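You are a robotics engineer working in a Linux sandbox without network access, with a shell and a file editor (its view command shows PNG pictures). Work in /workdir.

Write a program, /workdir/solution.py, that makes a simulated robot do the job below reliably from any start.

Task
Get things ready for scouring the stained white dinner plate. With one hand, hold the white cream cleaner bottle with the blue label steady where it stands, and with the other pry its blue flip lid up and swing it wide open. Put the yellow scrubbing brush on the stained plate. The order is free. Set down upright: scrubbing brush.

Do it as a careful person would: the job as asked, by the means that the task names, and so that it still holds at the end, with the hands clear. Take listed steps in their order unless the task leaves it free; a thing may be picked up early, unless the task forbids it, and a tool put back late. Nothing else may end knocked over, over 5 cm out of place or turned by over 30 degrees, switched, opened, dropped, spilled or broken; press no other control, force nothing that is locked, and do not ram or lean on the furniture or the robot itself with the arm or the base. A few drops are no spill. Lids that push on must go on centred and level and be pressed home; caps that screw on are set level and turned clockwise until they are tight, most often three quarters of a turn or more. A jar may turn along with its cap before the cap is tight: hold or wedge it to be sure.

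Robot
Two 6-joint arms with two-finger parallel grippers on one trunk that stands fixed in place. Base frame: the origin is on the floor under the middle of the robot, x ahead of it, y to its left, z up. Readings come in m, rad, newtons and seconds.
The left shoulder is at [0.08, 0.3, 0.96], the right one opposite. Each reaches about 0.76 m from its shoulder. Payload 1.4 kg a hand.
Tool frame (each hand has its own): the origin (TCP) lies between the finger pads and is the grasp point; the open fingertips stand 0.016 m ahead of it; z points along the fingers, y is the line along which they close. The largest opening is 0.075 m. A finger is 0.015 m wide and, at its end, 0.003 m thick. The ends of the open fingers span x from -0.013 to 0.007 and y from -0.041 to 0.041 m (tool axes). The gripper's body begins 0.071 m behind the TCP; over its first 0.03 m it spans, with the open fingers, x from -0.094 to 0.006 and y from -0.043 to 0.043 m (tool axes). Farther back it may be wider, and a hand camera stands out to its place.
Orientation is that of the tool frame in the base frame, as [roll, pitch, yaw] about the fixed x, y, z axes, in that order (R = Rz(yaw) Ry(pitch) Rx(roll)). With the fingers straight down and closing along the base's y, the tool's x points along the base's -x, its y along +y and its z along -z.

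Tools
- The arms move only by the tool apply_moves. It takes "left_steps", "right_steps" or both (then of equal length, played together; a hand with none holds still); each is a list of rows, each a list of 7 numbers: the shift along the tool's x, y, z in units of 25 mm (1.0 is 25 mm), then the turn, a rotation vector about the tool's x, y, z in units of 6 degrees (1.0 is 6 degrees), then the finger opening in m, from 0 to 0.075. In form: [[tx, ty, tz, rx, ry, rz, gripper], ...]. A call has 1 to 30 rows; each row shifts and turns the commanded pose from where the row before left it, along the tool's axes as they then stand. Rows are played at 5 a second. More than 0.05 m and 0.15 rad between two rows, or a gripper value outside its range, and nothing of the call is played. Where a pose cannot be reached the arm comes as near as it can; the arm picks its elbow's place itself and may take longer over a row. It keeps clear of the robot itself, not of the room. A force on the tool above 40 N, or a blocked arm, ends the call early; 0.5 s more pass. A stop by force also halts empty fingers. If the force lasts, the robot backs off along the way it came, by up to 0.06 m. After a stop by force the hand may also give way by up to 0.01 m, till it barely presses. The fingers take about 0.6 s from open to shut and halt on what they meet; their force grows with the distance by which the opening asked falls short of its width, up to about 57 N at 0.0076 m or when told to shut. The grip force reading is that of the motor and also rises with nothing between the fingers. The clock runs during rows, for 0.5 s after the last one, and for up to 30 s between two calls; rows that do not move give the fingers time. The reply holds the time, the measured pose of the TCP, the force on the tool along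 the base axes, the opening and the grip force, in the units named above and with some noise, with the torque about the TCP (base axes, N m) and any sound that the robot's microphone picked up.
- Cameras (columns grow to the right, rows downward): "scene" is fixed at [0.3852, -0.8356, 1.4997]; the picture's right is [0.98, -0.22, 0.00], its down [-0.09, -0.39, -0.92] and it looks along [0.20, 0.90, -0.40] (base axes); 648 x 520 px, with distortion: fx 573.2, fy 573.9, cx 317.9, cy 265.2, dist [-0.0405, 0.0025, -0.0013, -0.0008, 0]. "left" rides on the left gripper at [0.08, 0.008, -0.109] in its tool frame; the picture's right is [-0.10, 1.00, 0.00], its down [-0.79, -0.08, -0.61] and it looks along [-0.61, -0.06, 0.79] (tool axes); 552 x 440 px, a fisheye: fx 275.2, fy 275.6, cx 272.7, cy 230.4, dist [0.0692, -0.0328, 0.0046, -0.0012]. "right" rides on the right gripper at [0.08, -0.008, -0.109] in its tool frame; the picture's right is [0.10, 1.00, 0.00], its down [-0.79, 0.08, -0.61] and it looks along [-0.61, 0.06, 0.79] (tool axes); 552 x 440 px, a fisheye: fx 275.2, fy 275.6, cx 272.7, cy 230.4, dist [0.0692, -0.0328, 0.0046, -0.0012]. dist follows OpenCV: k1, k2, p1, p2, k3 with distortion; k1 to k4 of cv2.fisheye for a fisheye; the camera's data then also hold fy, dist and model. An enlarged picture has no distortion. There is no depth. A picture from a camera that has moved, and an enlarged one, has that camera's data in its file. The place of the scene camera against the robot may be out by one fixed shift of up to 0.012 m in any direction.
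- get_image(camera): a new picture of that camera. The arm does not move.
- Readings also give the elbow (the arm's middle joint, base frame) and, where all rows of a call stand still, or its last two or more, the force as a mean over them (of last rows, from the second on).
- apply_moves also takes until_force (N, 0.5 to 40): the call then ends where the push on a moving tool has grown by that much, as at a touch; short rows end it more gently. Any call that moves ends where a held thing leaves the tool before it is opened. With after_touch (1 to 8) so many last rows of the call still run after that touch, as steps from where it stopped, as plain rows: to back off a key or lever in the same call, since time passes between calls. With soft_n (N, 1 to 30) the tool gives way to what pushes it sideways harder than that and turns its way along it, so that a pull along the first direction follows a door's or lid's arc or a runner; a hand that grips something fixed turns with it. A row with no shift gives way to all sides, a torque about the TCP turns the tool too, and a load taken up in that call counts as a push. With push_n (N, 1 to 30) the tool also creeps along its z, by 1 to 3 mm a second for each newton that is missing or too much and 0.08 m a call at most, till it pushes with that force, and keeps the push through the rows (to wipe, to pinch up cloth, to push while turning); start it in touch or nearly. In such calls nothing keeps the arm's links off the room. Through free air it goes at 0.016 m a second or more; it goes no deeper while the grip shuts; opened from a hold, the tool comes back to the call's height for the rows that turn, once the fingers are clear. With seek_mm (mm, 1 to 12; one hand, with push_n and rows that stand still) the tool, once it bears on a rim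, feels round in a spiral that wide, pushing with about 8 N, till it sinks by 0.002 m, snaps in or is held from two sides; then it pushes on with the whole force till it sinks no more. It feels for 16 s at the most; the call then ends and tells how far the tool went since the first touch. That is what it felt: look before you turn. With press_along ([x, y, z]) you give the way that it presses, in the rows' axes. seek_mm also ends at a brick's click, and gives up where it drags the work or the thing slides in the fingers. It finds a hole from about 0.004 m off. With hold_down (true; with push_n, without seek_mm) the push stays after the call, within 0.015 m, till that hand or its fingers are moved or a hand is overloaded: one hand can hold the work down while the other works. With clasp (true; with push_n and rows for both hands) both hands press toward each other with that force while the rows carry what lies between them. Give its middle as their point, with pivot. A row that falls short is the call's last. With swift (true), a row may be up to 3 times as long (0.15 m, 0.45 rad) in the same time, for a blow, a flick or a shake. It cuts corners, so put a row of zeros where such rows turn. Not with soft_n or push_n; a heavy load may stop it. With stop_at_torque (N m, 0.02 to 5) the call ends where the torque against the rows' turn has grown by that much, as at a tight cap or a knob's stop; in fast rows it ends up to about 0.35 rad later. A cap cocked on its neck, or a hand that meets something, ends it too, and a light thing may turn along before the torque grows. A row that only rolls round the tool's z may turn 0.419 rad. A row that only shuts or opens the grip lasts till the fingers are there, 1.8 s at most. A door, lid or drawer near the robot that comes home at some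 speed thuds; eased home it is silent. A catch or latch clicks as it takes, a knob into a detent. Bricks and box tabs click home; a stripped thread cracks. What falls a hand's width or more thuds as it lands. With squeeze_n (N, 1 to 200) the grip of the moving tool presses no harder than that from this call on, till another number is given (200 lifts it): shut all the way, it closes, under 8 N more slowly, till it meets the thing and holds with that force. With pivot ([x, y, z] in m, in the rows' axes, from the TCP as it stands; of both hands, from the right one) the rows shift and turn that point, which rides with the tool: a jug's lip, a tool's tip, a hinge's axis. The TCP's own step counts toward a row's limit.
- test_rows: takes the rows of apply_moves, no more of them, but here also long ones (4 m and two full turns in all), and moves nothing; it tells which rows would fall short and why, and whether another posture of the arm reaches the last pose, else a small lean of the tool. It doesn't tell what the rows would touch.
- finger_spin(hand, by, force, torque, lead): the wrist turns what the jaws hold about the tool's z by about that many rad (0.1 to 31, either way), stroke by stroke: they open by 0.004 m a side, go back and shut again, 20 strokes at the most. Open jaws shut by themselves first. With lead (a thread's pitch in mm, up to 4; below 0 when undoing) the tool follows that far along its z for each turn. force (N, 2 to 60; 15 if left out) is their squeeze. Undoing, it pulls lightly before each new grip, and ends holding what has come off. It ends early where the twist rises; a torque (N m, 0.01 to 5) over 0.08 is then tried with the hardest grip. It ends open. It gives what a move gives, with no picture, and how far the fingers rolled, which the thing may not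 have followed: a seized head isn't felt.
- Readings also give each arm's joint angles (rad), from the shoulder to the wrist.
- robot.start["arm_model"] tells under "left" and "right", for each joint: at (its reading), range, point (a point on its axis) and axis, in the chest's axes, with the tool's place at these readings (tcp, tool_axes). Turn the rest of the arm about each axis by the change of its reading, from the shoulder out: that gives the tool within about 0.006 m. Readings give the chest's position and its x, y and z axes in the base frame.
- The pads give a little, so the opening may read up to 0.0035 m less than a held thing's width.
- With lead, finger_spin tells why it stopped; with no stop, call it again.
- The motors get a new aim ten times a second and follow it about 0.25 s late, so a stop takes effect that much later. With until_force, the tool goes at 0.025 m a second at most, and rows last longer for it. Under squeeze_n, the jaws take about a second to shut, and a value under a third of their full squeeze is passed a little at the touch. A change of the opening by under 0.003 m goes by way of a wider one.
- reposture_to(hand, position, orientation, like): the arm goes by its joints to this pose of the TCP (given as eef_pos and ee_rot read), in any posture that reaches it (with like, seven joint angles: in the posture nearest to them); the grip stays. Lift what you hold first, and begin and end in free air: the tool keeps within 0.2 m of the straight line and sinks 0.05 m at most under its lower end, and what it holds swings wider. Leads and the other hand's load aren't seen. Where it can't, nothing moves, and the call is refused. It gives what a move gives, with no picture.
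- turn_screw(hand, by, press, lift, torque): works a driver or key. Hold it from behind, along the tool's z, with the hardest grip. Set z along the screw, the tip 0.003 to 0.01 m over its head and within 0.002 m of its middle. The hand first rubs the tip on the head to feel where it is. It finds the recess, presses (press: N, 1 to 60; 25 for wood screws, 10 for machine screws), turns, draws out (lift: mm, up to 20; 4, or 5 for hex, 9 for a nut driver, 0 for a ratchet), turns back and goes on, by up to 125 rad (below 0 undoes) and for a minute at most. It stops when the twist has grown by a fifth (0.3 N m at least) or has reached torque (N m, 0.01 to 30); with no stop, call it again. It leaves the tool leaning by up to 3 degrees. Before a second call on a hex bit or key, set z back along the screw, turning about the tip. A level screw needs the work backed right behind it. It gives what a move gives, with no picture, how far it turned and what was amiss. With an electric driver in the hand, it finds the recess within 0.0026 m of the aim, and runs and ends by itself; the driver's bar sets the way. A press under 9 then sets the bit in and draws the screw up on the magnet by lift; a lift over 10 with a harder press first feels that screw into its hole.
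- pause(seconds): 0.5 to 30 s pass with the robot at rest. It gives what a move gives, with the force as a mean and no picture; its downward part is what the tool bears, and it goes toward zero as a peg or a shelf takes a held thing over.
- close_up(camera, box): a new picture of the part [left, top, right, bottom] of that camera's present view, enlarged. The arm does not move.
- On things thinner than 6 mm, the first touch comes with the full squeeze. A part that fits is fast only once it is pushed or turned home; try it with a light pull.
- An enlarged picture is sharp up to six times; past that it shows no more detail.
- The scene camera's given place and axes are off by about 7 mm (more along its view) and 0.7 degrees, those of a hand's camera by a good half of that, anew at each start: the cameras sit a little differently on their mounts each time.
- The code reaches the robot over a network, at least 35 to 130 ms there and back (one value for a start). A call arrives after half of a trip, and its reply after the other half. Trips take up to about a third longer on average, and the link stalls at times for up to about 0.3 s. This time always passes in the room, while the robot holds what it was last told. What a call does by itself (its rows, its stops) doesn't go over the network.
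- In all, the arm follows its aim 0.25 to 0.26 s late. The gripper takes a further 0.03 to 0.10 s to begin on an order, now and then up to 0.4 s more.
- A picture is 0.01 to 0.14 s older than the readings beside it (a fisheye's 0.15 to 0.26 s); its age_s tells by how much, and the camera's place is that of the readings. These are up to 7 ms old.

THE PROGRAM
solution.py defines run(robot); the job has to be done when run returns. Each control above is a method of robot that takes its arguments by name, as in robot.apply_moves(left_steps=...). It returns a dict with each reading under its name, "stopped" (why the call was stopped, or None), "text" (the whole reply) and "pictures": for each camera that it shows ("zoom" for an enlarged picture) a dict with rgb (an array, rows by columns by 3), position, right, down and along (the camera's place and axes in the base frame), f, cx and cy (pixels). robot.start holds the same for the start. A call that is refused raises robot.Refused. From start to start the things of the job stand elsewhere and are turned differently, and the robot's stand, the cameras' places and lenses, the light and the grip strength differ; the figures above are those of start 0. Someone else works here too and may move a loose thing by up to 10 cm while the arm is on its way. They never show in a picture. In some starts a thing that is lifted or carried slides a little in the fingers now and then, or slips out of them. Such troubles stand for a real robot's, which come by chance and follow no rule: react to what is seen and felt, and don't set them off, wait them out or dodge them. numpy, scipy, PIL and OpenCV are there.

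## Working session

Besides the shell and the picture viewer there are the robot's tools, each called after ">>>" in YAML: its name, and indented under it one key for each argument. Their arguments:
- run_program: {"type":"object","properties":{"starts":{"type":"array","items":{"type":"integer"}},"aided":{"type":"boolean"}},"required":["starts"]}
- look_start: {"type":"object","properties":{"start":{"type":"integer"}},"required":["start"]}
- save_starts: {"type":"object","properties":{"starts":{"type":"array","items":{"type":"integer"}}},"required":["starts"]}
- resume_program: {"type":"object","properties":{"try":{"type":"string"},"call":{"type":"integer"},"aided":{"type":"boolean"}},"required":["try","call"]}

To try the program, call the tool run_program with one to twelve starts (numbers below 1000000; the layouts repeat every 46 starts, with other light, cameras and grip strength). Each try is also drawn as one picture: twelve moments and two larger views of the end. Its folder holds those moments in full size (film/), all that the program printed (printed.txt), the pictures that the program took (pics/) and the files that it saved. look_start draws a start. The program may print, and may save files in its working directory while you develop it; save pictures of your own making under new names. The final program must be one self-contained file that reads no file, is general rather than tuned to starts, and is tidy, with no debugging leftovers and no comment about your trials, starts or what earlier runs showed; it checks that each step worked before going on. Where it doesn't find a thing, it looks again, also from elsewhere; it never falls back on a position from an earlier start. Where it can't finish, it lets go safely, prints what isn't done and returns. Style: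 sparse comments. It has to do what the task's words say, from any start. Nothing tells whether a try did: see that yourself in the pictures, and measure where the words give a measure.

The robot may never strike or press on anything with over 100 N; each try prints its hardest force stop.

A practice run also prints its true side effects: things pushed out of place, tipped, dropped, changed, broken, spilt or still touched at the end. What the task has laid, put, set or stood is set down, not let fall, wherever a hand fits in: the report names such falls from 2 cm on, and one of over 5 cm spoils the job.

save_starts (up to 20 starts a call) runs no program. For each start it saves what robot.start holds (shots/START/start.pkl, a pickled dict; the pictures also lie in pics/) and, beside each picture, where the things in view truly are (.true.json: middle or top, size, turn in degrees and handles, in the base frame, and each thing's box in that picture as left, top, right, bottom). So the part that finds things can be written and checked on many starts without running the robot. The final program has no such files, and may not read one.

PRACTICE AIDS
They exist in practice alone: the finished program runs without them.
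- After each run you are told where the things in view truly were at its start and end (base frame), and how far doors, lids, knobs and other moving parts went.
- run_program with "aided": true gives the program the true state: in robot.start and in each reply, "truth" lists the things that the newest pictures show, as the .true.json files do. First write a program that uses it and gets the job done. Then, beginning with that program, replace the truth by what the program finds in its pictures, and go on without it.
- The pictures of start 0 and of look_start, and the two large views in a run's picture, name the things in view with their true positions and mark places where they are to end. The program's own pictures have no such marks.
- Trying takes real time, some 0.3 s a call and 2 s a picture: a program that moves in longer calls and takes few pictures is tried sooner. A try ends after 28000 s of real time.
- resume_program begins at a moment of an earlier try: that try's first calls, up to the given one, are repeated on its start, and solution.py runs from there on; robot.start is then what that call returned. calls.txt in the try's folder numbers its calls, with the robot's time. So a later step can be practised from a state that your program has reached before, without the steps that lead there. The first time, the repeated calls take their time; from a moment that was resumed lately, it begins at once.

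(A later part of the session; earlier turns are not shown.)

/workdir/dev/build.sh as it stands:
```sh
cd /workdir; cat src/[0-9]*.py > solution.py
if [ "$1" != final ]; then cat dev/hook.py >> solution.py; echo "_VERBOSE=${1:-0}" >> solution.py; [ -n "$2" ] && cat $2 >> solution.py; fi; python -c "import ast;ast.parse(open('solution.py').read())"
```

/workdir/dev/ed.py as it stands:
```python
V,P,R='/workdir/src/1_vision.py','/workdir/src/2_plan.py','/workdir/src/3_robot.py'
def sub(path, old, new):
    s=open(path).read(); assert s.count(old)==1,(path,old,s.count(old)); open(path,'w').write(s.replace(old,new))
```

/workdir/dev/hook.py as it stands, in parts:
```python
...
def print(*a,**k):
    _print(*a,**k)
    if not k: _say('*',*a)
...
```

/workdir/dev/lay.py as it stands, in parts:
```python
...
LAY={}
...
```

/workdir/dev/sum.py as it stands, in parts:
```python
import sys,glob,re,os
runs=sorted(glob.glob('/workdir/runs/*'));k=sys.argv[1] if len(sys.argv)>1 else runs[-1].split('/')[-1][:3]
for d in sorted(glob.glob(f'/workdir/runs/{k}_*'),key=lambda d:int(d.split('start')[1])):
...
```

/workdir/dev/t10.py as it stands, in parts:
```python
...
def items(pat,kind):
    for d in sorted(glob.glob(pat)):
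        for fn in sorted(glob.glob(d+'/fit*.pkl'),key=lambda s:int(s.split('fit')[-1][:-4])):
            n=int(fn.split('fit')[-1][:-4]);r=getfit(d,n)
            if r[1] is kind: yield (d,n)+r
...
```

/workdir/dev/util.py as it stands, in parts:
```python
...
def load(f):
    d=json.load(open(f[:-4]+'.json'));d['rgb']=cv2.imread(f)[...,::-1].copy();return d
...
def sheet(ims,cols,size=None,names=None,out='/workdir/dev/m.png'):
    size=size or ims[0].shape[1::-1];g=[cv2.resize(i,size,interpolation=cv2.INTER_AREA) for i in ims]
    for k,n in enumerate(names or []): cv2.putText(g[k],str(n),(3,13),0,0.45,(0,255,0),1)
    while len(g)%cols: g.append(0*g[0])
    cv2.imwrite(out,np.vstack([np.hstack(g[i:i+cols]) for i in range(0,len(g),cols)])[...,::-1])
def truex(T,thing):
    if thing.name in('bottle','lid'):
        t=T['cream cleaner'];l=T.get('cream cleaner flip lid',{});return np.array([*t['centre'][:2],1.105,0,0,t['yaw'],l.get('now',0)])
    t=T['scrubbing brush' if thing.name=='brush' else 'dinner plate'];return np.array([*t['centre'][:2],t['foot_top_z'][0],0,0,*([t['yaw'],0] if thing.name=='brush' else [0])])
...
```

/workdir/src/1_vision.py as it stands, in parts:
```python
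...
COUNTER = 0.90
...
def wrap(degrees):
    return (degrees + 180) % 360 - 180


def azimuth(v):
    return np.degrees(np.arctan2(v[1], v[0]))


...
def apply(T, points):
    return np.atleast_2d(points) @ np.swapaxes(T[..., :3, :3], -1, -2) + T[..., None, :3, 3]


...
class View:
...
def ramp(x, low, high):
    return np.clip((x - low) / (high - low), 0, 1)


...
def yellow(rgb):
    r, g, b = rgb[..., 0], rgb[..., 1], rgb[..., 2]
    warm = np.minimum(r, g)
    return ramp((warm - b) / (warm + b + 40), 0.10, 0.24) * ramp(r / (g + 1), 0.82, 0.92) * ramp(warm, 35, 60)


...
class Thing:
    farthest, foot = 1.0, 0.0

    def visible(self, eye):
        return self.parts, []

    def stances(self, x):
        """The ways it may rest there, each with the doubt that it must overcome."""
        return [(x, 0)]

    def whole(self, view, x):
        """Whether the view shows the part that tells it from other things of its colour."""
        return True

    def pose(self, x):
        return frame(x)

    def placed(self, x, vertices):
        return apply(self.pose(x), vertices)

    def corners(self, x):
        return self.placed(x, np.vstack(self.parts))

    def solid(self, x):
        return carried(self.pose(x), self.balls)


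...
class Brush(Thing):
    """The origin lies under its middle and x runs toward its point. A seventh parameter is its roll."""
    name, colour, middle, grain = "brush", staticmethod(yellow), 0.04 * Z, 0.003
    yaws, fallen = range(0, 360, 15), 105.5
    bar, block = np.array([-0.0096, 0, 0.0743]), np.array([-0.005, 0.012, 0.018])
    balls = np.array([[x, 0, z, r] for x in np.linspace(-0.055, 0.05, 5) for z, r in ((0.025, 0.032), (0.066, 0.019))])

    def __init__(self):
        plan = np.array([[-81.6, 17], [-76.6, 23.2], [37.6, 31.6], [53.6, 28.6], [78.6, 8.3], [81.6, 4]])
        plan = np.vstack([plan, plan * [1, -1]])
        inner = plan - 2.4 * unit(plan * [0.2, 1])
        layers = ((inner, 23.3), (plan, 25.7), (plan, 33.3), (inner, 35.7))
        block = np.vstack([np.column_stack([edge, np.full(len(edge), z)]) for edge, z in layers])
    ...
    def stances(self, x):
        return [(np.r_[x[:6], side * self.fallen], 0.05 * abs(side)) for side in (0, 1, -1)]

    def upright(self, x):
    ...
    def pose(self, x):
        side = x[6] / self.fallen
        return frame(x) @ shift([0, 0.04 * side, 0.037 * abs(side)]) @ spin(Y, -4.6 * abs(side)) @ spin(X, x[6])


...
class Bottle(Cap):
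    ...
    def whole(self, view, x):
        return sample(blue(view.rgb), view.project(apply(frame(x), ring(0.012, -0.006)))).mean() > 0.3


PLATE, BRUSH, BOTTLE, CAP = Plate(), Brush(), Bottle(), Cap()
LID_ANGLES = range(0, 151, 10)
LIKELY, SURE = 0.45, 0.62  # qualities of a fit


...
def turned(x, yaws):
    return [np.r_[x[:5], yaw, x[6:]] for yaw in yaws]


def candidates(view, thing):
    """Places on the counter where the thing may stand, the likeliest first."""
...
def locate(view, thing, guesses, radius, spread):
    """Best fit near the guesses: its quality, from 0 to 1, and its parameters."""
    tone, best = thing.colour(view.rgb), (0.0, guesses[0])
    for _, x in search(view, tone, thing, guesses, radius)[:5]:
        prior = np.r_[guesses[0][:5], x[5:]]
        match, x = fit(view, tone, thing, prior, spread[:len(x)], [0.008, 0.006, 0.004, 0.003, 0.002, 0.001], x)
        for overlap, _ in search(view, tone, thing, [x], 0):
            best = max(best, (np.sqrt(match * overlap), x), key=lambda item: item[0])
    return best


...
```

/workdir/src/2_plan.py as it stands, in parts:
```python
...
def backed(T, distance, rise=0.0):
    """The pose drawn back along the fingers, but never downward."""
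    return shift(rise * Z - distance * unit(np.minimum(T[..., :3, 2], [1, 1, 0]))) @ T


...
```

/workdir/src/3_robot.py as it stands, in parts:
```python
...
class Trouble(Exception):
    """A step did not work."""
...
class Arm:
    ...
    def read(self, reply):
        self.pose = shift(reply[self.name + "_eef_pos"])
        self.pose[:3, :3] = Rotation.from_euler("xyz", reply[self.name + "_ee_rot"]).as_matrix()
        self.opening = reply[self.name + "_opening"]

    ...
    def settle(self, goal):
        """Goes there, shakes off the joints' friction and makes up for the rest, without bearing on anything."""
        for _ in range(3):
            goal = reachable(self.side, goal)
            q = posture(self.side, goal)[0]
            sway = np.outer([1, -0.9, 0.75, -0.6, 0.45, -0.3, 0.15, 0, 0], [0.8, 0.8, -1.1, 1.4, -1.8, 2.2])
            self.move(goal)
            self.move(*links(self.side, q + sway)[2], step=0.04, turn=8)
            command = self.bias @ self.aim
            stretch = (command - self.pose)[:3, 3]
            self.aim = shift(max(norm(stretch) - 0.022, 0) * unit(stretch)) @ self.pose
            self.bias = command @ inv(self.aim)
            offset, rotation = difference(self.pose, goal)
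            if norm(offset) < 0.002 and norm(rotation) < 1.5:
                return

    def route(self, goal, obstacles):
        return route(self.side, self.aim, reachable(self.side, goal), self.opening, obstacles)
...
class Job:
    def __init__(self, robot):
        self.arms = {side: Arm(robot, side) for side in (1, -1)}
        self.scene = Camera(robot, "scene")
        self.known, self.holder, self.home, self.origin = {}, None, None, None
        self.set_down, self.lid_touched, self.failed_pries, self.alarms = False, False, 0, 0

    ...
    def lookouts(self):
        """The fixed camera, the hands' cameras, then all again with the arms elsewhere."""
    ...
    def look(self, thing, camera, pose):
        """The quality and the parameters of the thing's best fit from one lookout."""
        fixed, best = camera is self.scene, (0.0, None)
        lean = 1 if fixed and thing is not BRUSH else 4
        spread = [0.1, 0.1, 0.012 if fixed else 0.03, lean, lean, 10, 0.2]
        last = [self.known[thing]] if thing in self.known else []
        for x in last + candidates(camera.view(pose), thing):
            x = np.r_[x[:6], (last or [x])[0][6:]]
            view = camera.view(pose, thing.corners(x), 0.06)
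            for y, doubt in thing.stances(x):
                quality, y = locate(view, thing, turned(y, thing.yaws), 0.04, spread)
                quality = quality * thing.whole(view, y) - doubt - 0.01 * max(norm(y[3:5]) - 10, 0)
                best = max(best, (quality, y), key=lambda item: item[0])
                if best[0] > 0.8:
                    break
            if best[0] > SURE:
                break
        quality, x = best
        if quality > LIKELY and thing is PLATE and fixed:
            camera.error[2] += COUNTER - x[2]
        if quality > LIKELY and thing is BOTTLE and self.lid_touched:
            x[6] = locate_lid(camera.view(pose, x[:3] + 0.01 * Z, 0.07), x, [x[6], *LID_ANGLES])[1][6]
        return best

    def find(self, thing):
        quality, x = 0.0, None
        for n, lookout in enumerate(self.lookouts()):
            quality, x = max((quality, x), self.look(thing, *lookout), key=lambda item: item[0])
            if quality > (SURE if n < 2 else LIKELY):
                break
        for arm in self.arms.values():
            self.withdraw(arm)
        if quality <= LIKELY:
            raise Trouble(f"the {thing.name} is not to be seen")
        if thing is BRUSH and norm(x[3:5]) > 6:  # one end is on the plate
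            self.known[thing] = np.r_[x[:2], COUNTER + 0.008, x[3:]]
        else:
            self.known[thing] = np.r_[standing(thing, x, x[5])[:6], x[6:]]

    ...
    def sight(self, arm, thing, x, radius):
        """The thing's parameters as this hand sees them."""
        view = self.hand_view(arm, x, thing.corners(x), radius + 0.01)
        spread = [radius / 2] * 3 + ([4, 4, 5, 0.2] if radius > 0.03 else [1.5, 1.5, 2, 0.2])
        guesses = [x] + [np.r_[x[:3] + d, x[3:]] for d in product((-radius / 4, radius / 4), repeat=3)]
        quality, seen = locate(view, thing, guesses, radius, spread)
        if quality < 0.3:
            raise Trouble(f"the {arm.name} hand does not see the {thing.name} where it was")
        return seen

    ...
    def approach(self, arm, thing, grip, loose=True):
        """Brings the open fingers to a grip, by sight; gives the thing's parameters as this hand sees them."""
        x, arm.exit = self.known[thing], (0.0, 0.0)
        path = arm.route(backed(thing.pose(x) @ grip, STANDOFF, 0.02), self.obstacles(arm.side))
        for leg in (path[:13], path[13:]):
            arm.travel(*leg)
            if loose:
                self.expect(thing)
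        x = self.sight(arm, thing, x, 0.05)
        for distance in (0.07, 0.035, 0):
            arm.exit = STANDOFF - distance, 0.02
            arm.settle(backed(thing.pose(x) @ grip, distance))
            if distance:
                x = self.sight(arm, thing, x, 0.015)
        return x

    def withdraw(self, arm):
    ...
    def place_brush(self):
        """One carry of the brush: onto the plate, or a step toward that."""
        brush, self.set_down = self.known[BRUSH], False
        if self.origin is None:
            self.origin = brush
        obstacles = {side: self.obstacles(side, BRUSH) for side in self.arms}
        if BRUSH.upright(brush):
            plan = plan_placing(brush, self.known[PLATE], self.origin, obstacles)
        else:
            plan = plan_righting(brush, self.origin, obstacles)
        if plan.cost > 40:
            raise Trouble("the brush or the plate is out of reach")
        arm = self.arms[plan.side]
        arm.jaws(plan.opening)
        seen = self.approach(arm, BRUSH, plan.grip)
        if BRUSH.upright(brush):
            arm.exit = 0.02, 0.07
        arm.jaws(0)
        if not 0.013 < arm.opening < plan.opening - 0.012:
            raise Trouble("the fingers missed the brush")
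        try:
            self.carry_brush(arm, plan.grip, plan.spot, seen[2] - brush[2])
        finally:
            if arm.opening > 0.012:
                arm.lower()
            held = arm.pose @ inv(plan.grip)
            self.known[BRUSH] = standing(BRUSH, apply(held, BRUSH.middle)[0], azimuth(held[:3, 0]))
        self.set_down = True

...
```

```bash
cd /workdir && rm -rf src_v4 && cp -r src src_v4 && python - <<'E'
import sys;sys.path.insert(0,'dev')
from ed import *
sub(V,"ramp(r / (g + 1), 0.82, 0.92)","ramp(r / (g + 1), 0.92, 1.0)")
sub(V,"""        return [(np.r_[x[:6], side * self.fallen], 0.05 * abs(side)) for side in (0, 1, -1)]
""","""        rolls = (0, 0), (self.fallen, 0.05), (-self.fallen, 0.05), (self.propped, 0.08), (-self.propped, 0.08)
        return [(np.r_[x[:6], roll], doubt) for roll, doubt in rolls]
""")
sub(V,"""    yaws, fallen = range(0, 360, 15), 105.5
""","""    yaws, farthest = range(0, 360, 15), 0.9
    fallen, propped = 105.5, 80  # its roll with the handle on the counter and on the plate's rim
""")
E
cat > dev/t35.py <<'E'
from util import *
import re
seen=set();out=[]
for d in sorted(glob.glob('/workdir/runs/0[3-9]*_*')):
    try: L=open(d+'/dbg.txt').read().split('\n')
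    except: continue
    lastc=None
    for l in L:
        m=re.match(r'(fit\d+) c(\d+) Brush q([\d.]+) .* true \[(\S+) (\S+) \S+\|(\S+) \S+ (\S+)\] ([SH]) 0.04$',l)
        if not m or m[2]==lastc: continue
        lastc=m[2]
        if float(m[3])>0.8: continue
        key=(d.split('_')[-1],m[4],m[5],m[8])
        if key in seen: continue
        seen.add(key)
        try: vd,th,g,r,sp,q,x,t=pickle.load(open(f'{d}/{m[1]}.pkl','rb'))
        except: continue
        v=View.__new__(View);v.__dict__=vd;v.rgb=v.rgb.astype(np.float32);v.clear=v.clear.astype(np.float32)
        x0=np.r_[g[0][:6],0]
        if len(sp)<7 or norm(x0[:2]-t[:2])>0.15: continue
        R=[locate(v,BRUSH,turned(y,BRUSH.yaws),0.04,[.1,.1,sp[2],4,4,10,.2]) for y,_ in BRUSH.stances(x0)]
        out.append((d[-12:],m[1],m[8],t,R))
pickle.dump(out,open('/workdir/dev/t35.pkl','wb'));print(len(out))
E
cd dev && time python t35.py
```

```text
Traceback (most recent call last):
  File "/workdir/dev/t35.py", line 18, in <module>
    v=View.__new__(View);v.__dict__=vd;v.rgb=v.rgb.astype(np.float32);v.clear=v.clear.astype(np.float32)
                                                                              ^^^^^^^
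AttributeError: 'View' object has no attribute 'clear'

real	0m0.223s
user	0m0.398s
sys	0m0.008s
```

```bash
cd /workdir/dev && sed -i "s/v.clear=v.clear.astype(np.float32)/v.clear=np.ones(v.rgb.shape[:2],np.float32)/" t35.py && time python t35.py; cat > t36.py <<'E'
from util import *
O=pickle.load(open('t35.pkl','rb'))
for d,f,c,t,R in O:
    sc=[q-db-0.01*max(norm(x[3:5])-10,0)-5*max(abs(x[2]-0.905)-(0.024 if c=='S' else .06),0) for (q,x),db in zip(R,(0,.05,.05,.08,.08))]
    k=int(np.argmax(sc));q,x=R[k];T=BRUSH.pose(x);tilt=np.degrees(np.arccos(T[2,2]));e=norm(apply(T,[0,0,.042])[0,:2]-t[:2])*1000
    dy=wrap(azimuth(T[:3,0])-t[5]);ok=abs(tilt-t[3])<18 and e<45 and min(abs(dy),180-abs(dy))<20
    if not ok or sc[k]<0.7 or k>2: print(d,f,c,'ok ' if ok else 'BAD',np.round(sc,2),'tilt %.0f/%.0f e%.0f dy%.0f z%.0f'%(tilt,t[3],e,dy,x[2]*1000))
E
python t36.py
```

```text
62
/031_start38 fit11 H BAD [0.27 0.23 0.24 0.48 0.41] tilt 77/0 e25 dy1 z910
/035_start26 fit17 S BAD [0.31 0.29 0.25 0.2  0.5 ] tilt 81/0 e48 dy4 z918
/035_start41 fit12 S BAD [0.09 0.07 0.06 0.02 0.04] tilt 2/0 e71 dy49 z901
/036_start39 fit11 S BAD [0.14 0.08 0.11 0.11 0.16] tilt 81/106 e56 dy144 z903
/036_start39 fit22 S BAD [0.3  0.22 0.23 0.23 0.26] tilt 2/106 e57 dy138 z922
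040_start137 fit11 S BAD [0.34 0.31 0.33 0.17 0.23] tilt 8/106 e70 dy-72 z902
/041_start46 fit11 S ok  [0.5  0.61 0.58 0.33 0.34] tilt 107/106 e13 dy-1 z900
/041_start46 fit24 S ok  [0.37 0.6  0.55 0.32 0.31] tilt 107/106 e12 dy-0 z900
/041_start54 fit11 S ok  [0.38 0.46 0.51 0.35 0.48] tilt 108/106 e8 dy-0 z898
/041_start54 fit37 S BAD [ 0.   -0.05 -0.05 -0.08 -0.08] tilt 0/106 e101 dy122 z900
/041_start54 fit40 H BAD [ 0.   -0.05 -0.05 -0.08 -0.08] tilt 0/106 e101 dy122 z900
/041_start55 fit11 S ok  [0.39 0.62 0.51 0.41 0.46] tilt 107/106 e21 dy1 z894
/041_start55 fit21 S ok  [0.35 0.66 0.48 0.42 0.36] tilt 107/106 e17 dy0 z890
/042_start46 fit13 S ok  [0.34 0.35 0.33 0.29 0.27] tilt 96/106 e35 dy172 z902
044_start187 fit13 S BAD [0.35 0.3  0.36 0.33 0.3 ] tilt 104/106 e82 dy131 z898
044_start187 fit22 H BAD [0.5  0.38 0.27 0.56 0.37] tilt 85/106 e28 dy177 z876
044_start188 fit03 S BAD [0.53 0.32 0.37 0.4  0.38] tilt 2/0 e78 dy-172 z875
044_start188 fit46 S ok  [0.57 0.35 0.32 0.31 0.29] tilt 5/0 e37 dy-174 z891
045_start188 fit14 S BAD [0.51 0.29 0.32 0.34 0.27] tilt 14/0 e66 dy-145 z888
045_start188 fit28 S ok  [0.14 0.15 0.13 0.1  0.12] tilt 106/106 e27 dy4 z905
045_start188 fit31 H BAD [0.31 0.51 0.48 0.63 0.68] tilt 77/106 e36 dy-0 z854
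045_start197 fit31 S BAD [0.39 0.44 0.51 0.46 0.51] tilt 84/106 e33 dy28 z880
045_start202 fit10 S ok  [0.67 0.4  0.41 0.44 0.46] tilt 2/0 e10 dy-1 z893
047_start187 fit20 S BAD [0.14 0.14 0.14 0.1  0.11] tilt 106/106 e23 dy23 z897
047_start187 fit26 H ok  [0.56 0.56 0.67 0.5  0.5 ] tilt 106/106 e10 dy0 z884
047_start187 fit37 S BAD [0.37 0.41 0.28 0.33 0.3 ] tilt 102/0 e78 dy157 z899
047_start187 fit54 S BAD [0.44 0.63 0.53 0.65 0.57] tilt 89/79 e27 dy155 z908
047_start187 fit64 S ok  [0.49 0.67 0.59 0.58 0.68] tilt 79/80 e13 dy0 z892
047_start187 fit87 S ok  [0.13 0.13 0.15 0.1  0.09] tilt 106/106 e11 dy1 z893
047_start187 fit104 S BAD [0.54 0.37 0.34 0.38 0.34] tilt 19/0 e85 dy-37 z883
047_start187 fit122 S BAD [0.38 0.26 0.35 0.25 0.25] tilt 10/0 e69 dy108 z890
049_start197 fit24 S ok  [0.43 0.61 0.6  0.36 0.37] tilt 111/106 e14 dy-180 z886
049_start197 fit40 S ok  [0.29 0.36 0.48 0.25 0.31] tilt 106/106 e4 dy0 z896
049_start197 fit46 H ok  [0.4  0.38 0.42 0.38 0.38] tilt 104/106 e29 dy12 z893main:423: RuntimeWarning: invalid value encountered in sqrt

real	0m36.418s
user	0m36.311s
sys	0m0.076s
```

```bash
cd /workdir/dev && cat > t37.py <<'E'
from util import *
O=pickle.load(open('t35.pkl','rb'));ims=[];N=[]
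for d,f,c,t,R in O:
    if t[3]>60 and max(q for q,_ in R)<0.8 and len(ims)<20:
        D=glob.glob('/workdir/runs/*'+d.strip('/'))[0]
        vd=pickle.load(open(f'{D}/{f}.pkl','rb'))[0];rgb=vd['rgb'].astype(np.float32)
        ims.append(np.hstack([vd['rgb'],np.repeat((yellow(rgb)*255).astype(np.uint8)[...,None],3,2)]));N.append(d+f)
sheet(ims,4,(480,200),N)
E
python t37.py
```

```text
(no output)
```

View /workdir/dev/m.png

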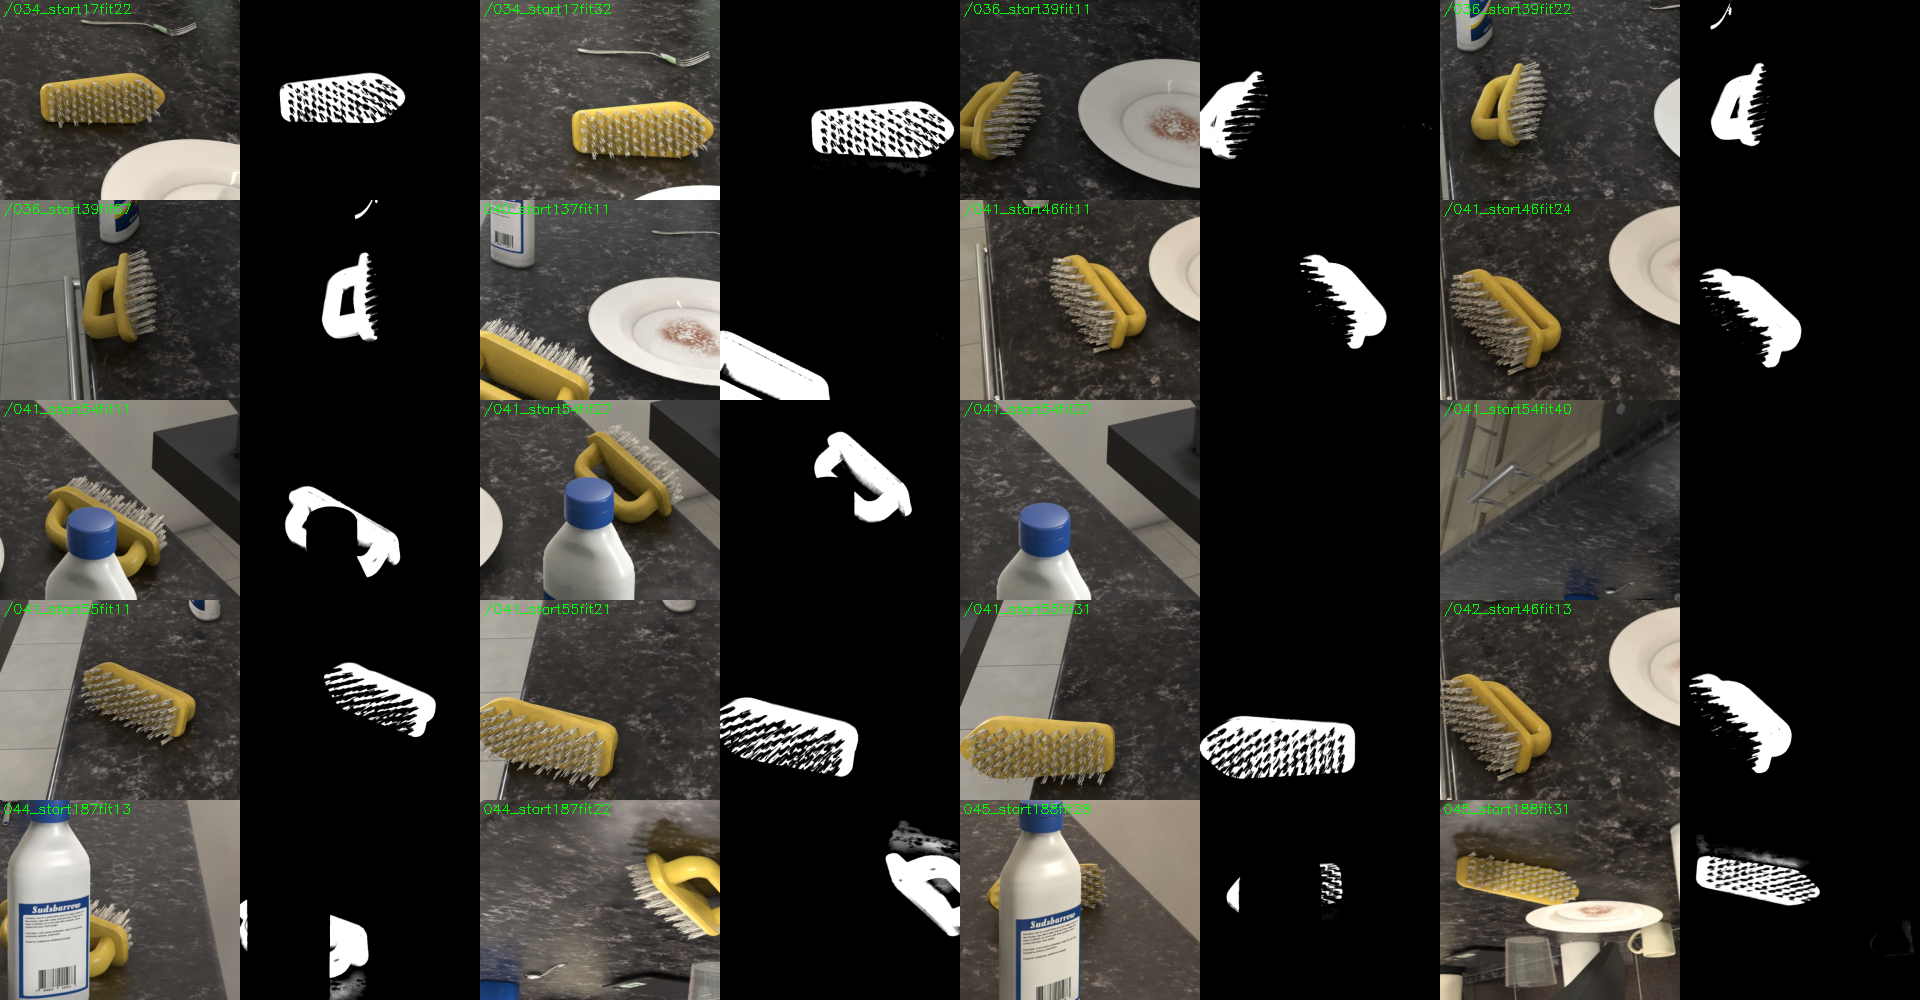

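```bash
cd /workdir && python - <<'E'
import glob,re,numpy as np
R=[]
for d in sorted(glob.glob('runs/04[3-9]*_*')):
    L=open(d+'/dbg.txt').read().split('\n')
    for i,l in enumerate(L):
        m=re.match(r'  settle \w+ (\d) \[(.*?)\] \[(.*?)\] stretch \[(.*?)\]',l)
        if m:
            o=np.array(m[2].split(),float);s=np.array(m[4].split(),float);R.append((np.linalg.norm(s).round(),np.linalg.norm(o).round(),d[5:],L[i-1][:22],L[i+1][:22]))
R.sort(reverse=True);print(len(R));[print(r) for r in R[:22]]
E
sed -n '/fit17/,/fit21/p' runs/044_start196/dbg.txt | cut -c1-140
```

```text
983
(np.float64(55.0), np.float64(33.0), '047_start187', 'fit70 c218 Brush q0.39', 'fit71 c225 Brush q0.41')
(np.float64(54.0), np.float64(32.0), '047_start187', 'fit61 c189 Brush q0.62', '  c196 jaws right (0,)')
(np.float64(46.0), np.float64(25.0), '047_start187', 'fit71 c225 Brush q0.41', '  c232 jaws right (0,)')
(np.float64(37.0), np.float64(15.0), '047_start187', 'fit60 c182 Brush q0.55', 'fit61 c189 Brush q0.62')
(np.float64(32.0), np.float64(9.0), '047_start187', 'fit141 c477 Brush q0.8', '  lower 6 [-4.6  3.5  ')
(np.float64(31.0), np.float64(9.0), '043_start173', 'fit34 c201 Cap q0.88 [', 'fit35 c208 Cap q0.89 [')
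(np.float64(31.0), np.float64(9.0), '043_start173', 'fit33 c194 Cap q0.89 [', 'fit34 c201 Cap q0.88 [')
(np.float64(30.0), np.float64(9.0), '043_start173', 'fit35 c208 Cap q0.89 [', 'fit36 c215 Cap q0.89 [')
(np.float64(29.0), np.float64(7.0), '043_start183', '  carry [-14, -4, 7, -', 'fit09 c53 Plate q0.84 ')
(np.float64(29.0), np.float64(7.0), '043_start173', 'fit32 c187 Cap q0.86 [', 'fit33 c194 Cap q0.89 [')
(np.float64(28.0), np.float64(6.0), '044_start186', 'fit12 c56 Brush q0.87 ', '  lower 5 [-3.2  1.9 -')
(np.float64(27.0), np.float64(5.0), '043_start165', '  carry [-23, -3, 3, 3', 'fit09 c49 Plate q0.81 ')
(np.float64(26.0), np.float64(5.0), '043_start176', 'fit19 c106 Brush q0.83', '  lower 8 [-4.6  0.6  ')
(np.float64(26.0), np.float64(4.0), '043_start173', 'fit37 c218 Cap q0.88 [', 'fit38 c225 Cap q0.90 [')
(np.float64(25.0), np.float64(10.0), '045_start204', 'fit19 c106 Brush q0.87', '  lower 6 [-4.8  2.6  ')
(np.float64(25.0), np.float64(4.0), '043_start173', '  carry [-13, -2, 5, 1', 'fit18 c106 Plate q0.81')
(np.float64(25.0), np.float64(3.0), '045_start205', '  carry [-19, -2, 5, -', 'fit11 c47 Plate q0.83 ')
(np.float64(25.0), np.float64(3.0), '043_start178', 'fit26 c130 Cap q0.64 [', 'fit27 c137 Cap q0.63 [')
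(np.float64(25.0), np.float64(2.0), '045_start204', '  carry [-15, -2, 0, 1', 'fit18 c105 Plate q0.90')
(np.float64(24.0), np.float64(12.0), '043_start173', 'fit19 c107 Brush q0.83', '  lower 7 [-6.5 -0.2  ')
(np.float64(24.0), np.float64(8.0), '044_start190', '  carry [-19, -3, 6, -', 'fit09 c47 Plate q0.78 ')
(np.float64(24.0), np.float64(3.0), '047_start187', '  carry [-17, -1, 4, -', 'fit140 c476 Plate q0.7')
fit17 c78 Brush q0.92 [547 -111 916|2.6 -2.0 183.2|-0] true [546 -117 900|0.0 0.0 -174.0] H 0.05
  settle right 3 [ 2.1  0.9 -0.1] [-0.   0.4 -0.2] stretch [0. 1. 5.]
fit18 c85 Brush q0.14 [551 -106 942|2.0 -1.8 182.5|-0] true [533 -203 900|0.0 0.0 -175.0] H 0.015
* the right hand does not see the brush where it was
fit19 c90 Plate q0.97 [819 -205 900|-0.3 -0.1 -1.1] true [820 -201 900|0.0 0.0 -90.0] S 0.04
fit20 c92 Bottle q0.74 [603 198 1097|-1.2 -0.0 84.5|-0] true [609 203 1106|0.0 0.0 84.0|-0] S 0.04
fit21 c94 Brush q0.95 [530 -211 896|0.7 -0.4 186.5|-0] true [533 -203 900|0.0 0.0 -175.0] S 0.04
```

```bash
cd /workdir && cat runs/04[0-9]_*/dbg.txt runs/03[5-9]_*/dbg.txt | grep -E "Bottle.* H 0.0(5|15|1)$" | awk '{print $4}' | sort | head -12 | tr '\n' ' '; echo; cat runs/04[0-9]_*/dbg.txt | grep -E " Cap " | awk '{print $4}' | sort | head -20 | tr '\n' ' '
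```

```text
q0.43 q0.43 q0.45 q0.46 q0.47 q0.47 q0.48 q0.48 q0.50 q0.50 q0.51 q0.51 
q0.00 q0.00 q0.00 q0.36 q0.36 q0.36 q0.43 q0.45 q0.47 q0.47 q0.47 q0.47 q0.48 q0.49 q0.49 q0.49 q0.50 q0.50 q0.50 q0.50 
```

```bash
cd /workdir && python - <<'E'
import sys;sys.path.insert(0,'dev')
from ed import *
sub(V,"""    farthest, foot = 1.0, 0.0
""","""    farthest, foot = 1.0, 0.0
    least, likely, sure = 0.3, 0.45, 0.62  # qualities of a fit: to follow it, to accept it, to look no further
""")
sub(V,"""    yaws, farthest = range(0, 360, 15), 0.9
""","""    yaws, farthest, least, sure = range(0, 360, 15), 0.9, 0.5, 0.75
""")
sub(V,"""LIKELY, SURE = 0.45, 0.62  # qualities of a fit
""","")
sub(V,"best = max(best, (np.sqrt(match * overlap), x)","best = max(best, (np.sqrt(match * max(overlap, 0)), x)")
sub(R,"""                quality = quality * thing.whole(view, y) - doubt - 0.01 * max(norm(y[3:5]) - 10, 0)
                best = max(best, (quality, y), key=lambda item: item[0])
                if best[0] > 0.8:
                    break
            if best[0] > SURE:
                break
        quality, x = best
        if quality > LIKELY and thing is PLATE and fixed:
            camera.error[2] += COUNTER - x[2]
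        if quality > LIKELY and thing is BOTTLE and self.lid_touched:
""","""                doubt += 0.01 * max(norm(y[3:5]) - 10, 0) + 5 * max(abs(y[2] - x[2]) - 2.5 * spread[2], 0)
                best = max(best, (quality * thing.whole(view, y) - doubt, y), key=lambda item: item[0])
                if best[0] > 0.8:
                    break
            if best[0] > thing.sure:
                break
        quality, x = best
        if quality > thing.likely and thing is PLATE and fixed:
            camera.error[2] += COUNTER - x[2]
        if quality > thing.likely and thing is BOTTLE and self.lid_touched:
""")
sub(R,"""        quality, x = 0.0, None
        for n, lookout in enumerate(self.lookouts()):
            quality, x = max((quality, x), self.look(thing, *lookout), key=lambda item: item[0])
            if quality > (SURE if n < 2 else LIKELY):
                break
        for arm in self.arms.values():
            self.withdraw(arm)
        if quality <= LIKELY:
""","""        quality, x = self.glimpses.pop(thing, (0.0, None))
        for n, lookout in enumerate(self.lookouts()):
            quality, x = max((quality, x), self.look(thing, *lookout), key=lambda item: item[0])
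            if quality > (thing.sure if n < 2 else thing.likely):
                break
        for arm in self.arms.values():
            self.withdraw(arm)
        if quality <= thing.likely:
""")
sub(R,"self.known, self.holder, self.home, self.origin = {}, None, None, None","self.known, self.glimpses, self.holder, self.home, self.origin = {}, {}, None, None, None")
sub(R,"        if quality < 0.3:\n","        if quality < thing.least:\n")
sub(R,'''"""Goes there, shakes off the joints' friction and makes up for the rest, without bearing on anything."""''','''"""Goes there, shakes off the joints' friction and makes up for the rest; gives how far off it stays."""''')
sub(R,"""            if norm(offset) < 0.002 and norm(rotation) < 1.5:
                return
""","""            if norm(offset) < 0.002 and norm(rotation) < 1.5:
                break
        return norm(offset)
""")
sub(R,"""            arm.settle(backed(thing.pose(x) @ grip, distance))
""","""            if arm.settle(backed(thing.pose(x) @ grip, distance)) > 0.014:
                raise Trouble(f"something is in the {arm.name} hand's way")
""")
sub(R,"""        seen = self.approach(arm, BRUSH, plan.grip)
""","""        try:
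            seen = self.approach(arm, BRUSH, plan.grip)
        except Trouble:
            quality, x = self.look(BRUSH, arm.camera, arm.pose)
            self.glimpses[BRUSH] = min(quality, BRUSH.sure), x
            raise
""")
E
grep -n "LIKELY\|SURE" src/*.py; bash dev/build.sh 0; ls dev/*.py | xargs grep -l "shots" | head; ls shots | wc -l
```

```text
dev/capdim.py
dev/lay.py
dev/reach.py
dev/summ.py
dev/t16.py
dev/t2.py
dev/t3.py
dev/t4.py
46
```

```bash
cd /workdir/dev && cat lay.py | head; cat > t38.py <<'E'
from util import *
from lay import LAY
for s,T in LAY.items():
    S=pickle.load(open(f'/workdir/shots/{s}/start.pkl','rb'));v=View(S['pictures']['scene']);t=truex(T,BRUSH)
    C=candidates(v,BRUSH);e=[int(1000*norm((c-t)[:2])) for c in C]
    if not e or e[0]>45: print(s,e)
E
time python t38.py
```

```text
import json,numpy as np
LAY={}
for s in range(46):
    T={}
    for c in('scene','left','right'):
        for t in json.load(open(f'/workdir/shots/{s}/pics/000_{c}.true.json'))['things']: T.setdefault(t['name'],t)
    LAY[s]=T
def wrap(a): return (a+180)%360-180
if __name__=='__main__':
  for s,T in LAY.items():
4 [54]
5 [98, 87]
20 [46, 92]
24 [85, 208, 41]
32 [131, 268, 68]
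38 [66]
real	0m12.756s
user	0m12.923s
sys	0m0.564s
```

>>> resume_program:
  try: "runs/047_start187"
  call: 204
  aided: true

```text
start 187: the program ran to its end; ended at 718 s after 305 calls; force stops 0; side effects: none; picture: runs/050_start187/film.png
truly, at the start (base frame, m): cream cleaner middle [0.498, 0.051, 1.003], turned 23.0 degrees; cream cleaner flip lid middle [0.498, 0.051, 1.11], turned to -0.0 degrees (shut 0.0, open 150.0); scrubbing brush middle [0.434, -0.127, 0.942], turned -58.0 degrees; dinner plate middle [0.72, -0.077, 0.912], turned -90.0 degrees; dishwasher power button middle [0.345, 0.18, 0.771], slid to -0.0 (shut 0.0, open 0.002); dishwasher program dial middle [0.336, 0.12, 0.777], turned to 0.0 degrees (shut 0.0, open 240.0); dishwasher start button middle [0.345, -0.16, 0.771], slid to -0.0 (shut 0.0, open 0.002); middle cupboard drawer middle [0.556, -0.486, 0.771], slid to 0.0 (shut 0.0, open 0.473); teaspoon middle [0.6, -0.65, 0.907], turned -90.0 degrees
truly, at the end (base frame, m): cream cleaner middle [0.499, 0.053, 1.003], turned 23.0 degrees; cream cleaner flip lid middle [0.484, 0.09, 1.114], turned to 150.0 degrees (shut 0.0, open 150.0); scrubbing brush middle [0.725, -0.071, 0.948], turned 18.0 degrees; dinner plate middle [0.725, -0.075, 0.912], turned -90.0 degrees; dishwasher start button middle [0.345, -0.16, 0.771], slid to -0.0 (shut 0.0, open 0.002); dishwasher power button middle [0.345, 0.18, 0.771], slid to -0.0 (shut 0.0, open 0.002); dishwasher program dial middle [0.336, 0.12, 0.777], turned to 0.0 degrees (shut 0.0, open 240.0)
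truly, parts that move: cream cleaner flip lid turns from 0 (shut) to 150 (open) degrees: -0 at the start, -0 to 150 on the way, 150 at the end; dishwasher power button slides from 0 (shut) to 2 (open) mm: -0 at the start, -0 to -0 on the way, -0 at the end; dishwasher program dial turns from 0 (shut) to 240 (open) degrees: 0 at the start, 0 to 0 on the way, 0 at the end; dishwasher start button slides from 0 (shut) to 2 (open) mm: -0 at the start, -0 to -0 on the way, -0 at the end; middle cupboard drawer slides from 0 (shut) to 473 (open) mm: 0 at the start, 0 to 0 on the way, 0 at the end
the right hand was stopped: stopped in row 1 (right hand): the held thing left the tool; the commanded pose is now the measured one
the right hand was stopped: stopped in row 1 (right hand): the held thing left the tool; the commanded pose is now the measured one
```

>>> resume_program:
  try: "runs/045_start188"
  call: 72
  aided: true

```text
start 188: the program ran to its end; ended at 563 s after 312 calls; force stops 0; side effects: none; picture: runs/051_start188/film.png
truly, at the start (base frame, m): cream cleaner middle [0.602, 0.1, 1.003], turned 18.0 degrees; cream cleaner flip lid middle [0.602, 0.1, 1.11], turned to -0.0 degrees (shut 0.0, open 150.0); scrubbing brush middle [0.507, -0.074, 0.942], turned 43.0 degrees; dinner plate middle [0.77, -0.271, 0.912], turned -90.0 degrees; dishwasher start button middle [0.395, -0.31, 0.771], slid to -0.0 (shut 0.0, open 0.002); dishwasher power button middle [0.395, 0.03, 0.771], slid to -0.0 (shut 0.0, open 0.002); dishwasher program dial middle [0.386, -0.03, 0.777], turned to 0.0 degrees (shut 0.0, open 240.0); dishwasher tablet middle [0.629, 0.603, 0.903], turned -126.0 degrees; washing-up liquid bottle middle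 [0.754, 0.444, 0.966], turned -135.0 degrees; striped dishcloth middle [0.714, 0.534, 0.922], its own corners [[0.71, 0.453, 0.913], [0.708, 0.455, 0.91], [0.713, 0.452, 0.924], [0.712, 0.452, 0.918]], 27% lying open; checked tea towel middle [0.749, 0.504, 0.903], its own corners [[0.77, 0.353, 0.899], [0.769, 0.355, 0.896], [0.771, 0.35, 0.926], [0.771, 0.348, 0.921]], 27% lying open; bottle cap middle [0.756, 0.444, 1.019], turned -135.0 degrees; pull nozzle middle [0.756, 0.444, 1.037], slid to -0.0 (shut 0.0, open 0.004); dishwasher tablet middle [0.655, 0.654, 0.904], turned -126.0 degrees; scouring sponge middle [0.792, 0.5, 0.922]; sink plug middle [0.792, 0.5, 0.948], turned -133.0 degrees
truly, at the end (base frame, m): cream cleaner middle [0.595, 0.112, 1.003], turned 22.0 degrees; cream cleaner flip lid middle [0.581, 0.149, 1.114], turned to 149.8 degrees (shut 0.0, open 150.0); scrubbing brush middle [0.767, -0.27, 0.948], turned 2.0 degrees; dinner plate middle [0.77, -0.271, 0.912], turned -90.0 degrees; dishwasher start button middle [0.395, -0.31, 0.771], slid to -0.0 (shut 0.0, open 0.002)
truly, parts that move: cream cleaner flip lid turns from 0 (shut) to 150 (open) degrees: -0 at the start, -0 to 149.8 on the way, 149.8 at the end; dishwasher start button slides from 0 (shut) to 2 (open) mm: -0 at the start, -0 to -0 on the way, -0 at the end; dishwasher power button slides from 0 (shut) to 2 (open) mm: -0 at the start, -0 to -0 on the way, -0 at the end; dishwasher program dial turns from 0 (shut) to 240 (open) degrees: 0 at the start, 0 to 0 on the way, 0 at the end; pull nozzle slides from 0 (shut) to 4 (open) mm: -0 at the start, -0 to -0 on the way, -0 at the end; middle cupboard drawer slides from 0 (shut) to 473 (open) mm: 0 at the start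, 0 to 0 on the way, 0 at the end; plug ring turns from 0 (shut) to 100 (open) degrees: -0 at the start, -0 to -0 on the way, -0 at the end
```

```bash
cd /workdir; for r in 050_start187 051_start188; do echo == $r; grep -E "^\*|plan|jaws.*\(0,\)" runs/$r/dbg.txt | cut -c1-110; done
```

```text
== 050_start187
plan brush 1.9 -1 h6 t24 r12 w60 [731 -73 911|0.0 0.0 18.7|0]
  c41 jaws right (0,) 0.0262 [ 0.3 -0.  -0.6] [0.  0.1 0.1]
* the right hand was stopped: stopped in row 1 (right hand): the held thing left the tool; the commanded pose 
plan brush 1.1 -1 h0 t25 r0 w60 [731 -73 911|0.0 0.0 18.7|0]
  c74 jaws right (0,) 0.0253 [-0.9 -0.2  0.4] [ 0.1 -0.1  0.1]
* the right hand was stopped: stopped in row 1 (right hand): the held thing left the tool; the commanded pose 
plan brush 1.1 -1 h0 t25 r0 w60 [731 -73 911|0.0 0.0 18.7|0]
  c105 jaws right (0,) 0.0256 [-0.  -0.2  0.1] [ 0.  0. -0.]
plan hold 1.6 -1 h0 t12 r0 z-107
== 051_start188
plan right 6.6 -1 h-45 t-0 r-90 w40 [550 -173 900|0.0 0.0 18.3|0]
  c38 jaws right (0,) 0.017 [-0.2  0.1 -0. ] [-0.1 -0.1 -0. ]
plan brush 1.2 -1 h0 t20 r0 w60 [777 -277 911|0.0 0.0 1.9|0]
  c94 jaws right (0,) 0.0254 [-2.2  0.2  0.5] [-0.1 -0.5 -0.1]
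plan hold 4.1 -1 h0 t4 r0 z-89
```

>>> resume_program:
  try: "runs/041_start46"
  call: 57
  aided: true

```text
start 46: the program ran to its end; ended at 348 s after 258 calls; force stops 0; side effects: scrubbing brush tipped; picture: runs/052_start46/film.png
truly, at the start (base frame, m): cream cleaner middle [0.458, 0.198, 1.003], turned -83.0 degrees; cream cleaner flip lid middle [0.458, 0.198, 1.11], turned to -0.0 degrees (shut 0.0, open 150.0); scrubbing brush middle [0.485, -0.124, 0.942], turned 72.0 degrees; dinner plate middle [0.725, -0.1, 0.912], turned 107.0 degrees; dishwasher power button middle [0.395, 0.28, 0.771], slid to -0.0 (shut 0.0, open 0.002); dishwasher program dial middle [0.386, 0.22, 0.777], turned to 0.0 degrees (shut 0.0, open 240.0); dishwasher start button middle [0.395, -0.06, 0.771], slid to -0.0 (shut 0.0, open 0.002); middle cupboard drawer middle [0.606, -0.386, 0.771], slid to 0.0 (shut 0.0, open 0.473); teaspoon middle [0.65, -0.55, 0.907], turned -90.0 degrees
truly, at the end (base frame, m): cream cleaner middle [0.457, 0.197, 1.003], turned -83.0 degrees; cream cleaner flip lid middle [0.496, 0.202, 1.114], turned to 150.0 degrees (shut 0.0, open 150.0); scrubbing brush middle [0.511, -0.113, 0.926], turned 108.0 degrees; dinner plate middle [0.725, -0.1, 0.912], turned 107.0 degrees; dishwasher program dial middle [0.386, 0.22, 0.777], turned to 0.0 degrees (shut 0.0, open 240.0); dishwasher power button middle [0.395, 0.28, 0.771], slid to -0.0 (shut 0.0, open 0.002)
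truly, parts that move: cream cleaner flip lid turns from 0 (shut) to 150 (open) degrees: -0 at the start, -0 to 150 on the way, 150 at the end; dishwasher power button slides from 0 (shut) to 2 (open) mm: -0 at the start, -0 to -0 on the way, -0 at the end; dishwasher program dial turns from 0 (shut) to 240 (open) degrees: 0 at the start, 0 to 0 on the way, 0 at the end; dishwasher start button slides from 0 (shut) to 2 (open) mm: -0 at the start, -0 to -0 on the way, -0 at the end; middle cupboard drawer slides from 0 (shut) to 473 (open) mm: 0 at the start, 0 to 0 on the way, 0 at the end
the brush or the plate is out of reach
the brush or the plate is out of reach
the brush or the plate is out of reach
the brush or the plate is out of reach
the brush or the plate is out of reach
the brush or the plate is out of reach
the brush or the plate is out of reach
the brush or the plate is out of reach
the brush or the plate is out of reach
Not done: the brush does not stand on the plate.
```

>>> resume_program:
  try: "runs/036_start39"
  call: 48
  aided: true

```text
start 39: the program ran to its end; ended at 413 s after 236 calls; force stops 0; side effects: none; picture: runs/053_start39/film.png
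truly, at the start (base frame, m): cream cleaner middle [0.433, 0.152, 1.003], turned 60.0 degrees; cream cleaner flip lid middle [0.433, 0.152, 1.11], turned to -0.0 degrees (shut 0.0, open 150.0); scrubbing brush middle [0.548, -0.142, 0.942], turned -105.0 degrees; dinner plate middle [0.77, -0.187, 0.912], turned -90.0 degrees; dishwasher power button middle [0.395, 0.28, 0.771], slid to -0.0 (shut 0.0, open 0.002); dishwasher program dial middle [0.386, 0.22, 0.777], turned to 0.0 degrees (shut 0.0, open 240.0); dishwasher start button middle [0.395, -0.06, 0.771], slid to -0.0 (shut 0.0, open 0.002); middle cupboard drawer middle [0.606, -0.386, 0.771], slid to 0.0 (shut 0.0, open 0.473); teaspoon middle [0.65, -0.55, 0.907], turned -90.0 degrees
truly, at the end (base frame, m): cream cleaner middle [0.436, 0.149, 1.003], turned 61.0 degrees; cream cleaner flip lid middle [0.401, 0.168, 1.114], turned to 150.0 degrees (shut 0.0, open 150.0); scrubbing brush middle [0.767, -0.184, 0.948], turned -172.0 degrees; dinner plate middle [0.77, -0.187, 0.912], turned -90.0 degrees; dishwasher program dial middle [0.386, 0.22, 0.777], turned to 0.0 degrees (shut 0.0, open 240.0); dishwasher power button middle [0.395, 0.28, 0.771], slid to -0.0 (shut 0.0, open 0.002)
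truly, parts that move: cream cleaner flip lid turns from 0 (shut) to 150 (open) degrees: -0 at the start, -0 to 150 on the way, 150 at the end; dishwasher power button slides from 0 (shut) to 2 (open) mm: -0 at the start, -0 to -0 on the way, -0 at the end; dishwasher program dial turns from 0 (shut) to 240 (open) degrees: 0 at the start, 0 to 0 on the way, 0 at the end; dishwasher start button slides from 0 (shut) to 2 (open) mm: -0 at the start, -0 to -0 on the way, -0 at the end; middle cupboard drawer slides from 0 (shut) to 473 (open) mm: 0 at the start, 0 to 0 on the way, 0 at the end
```

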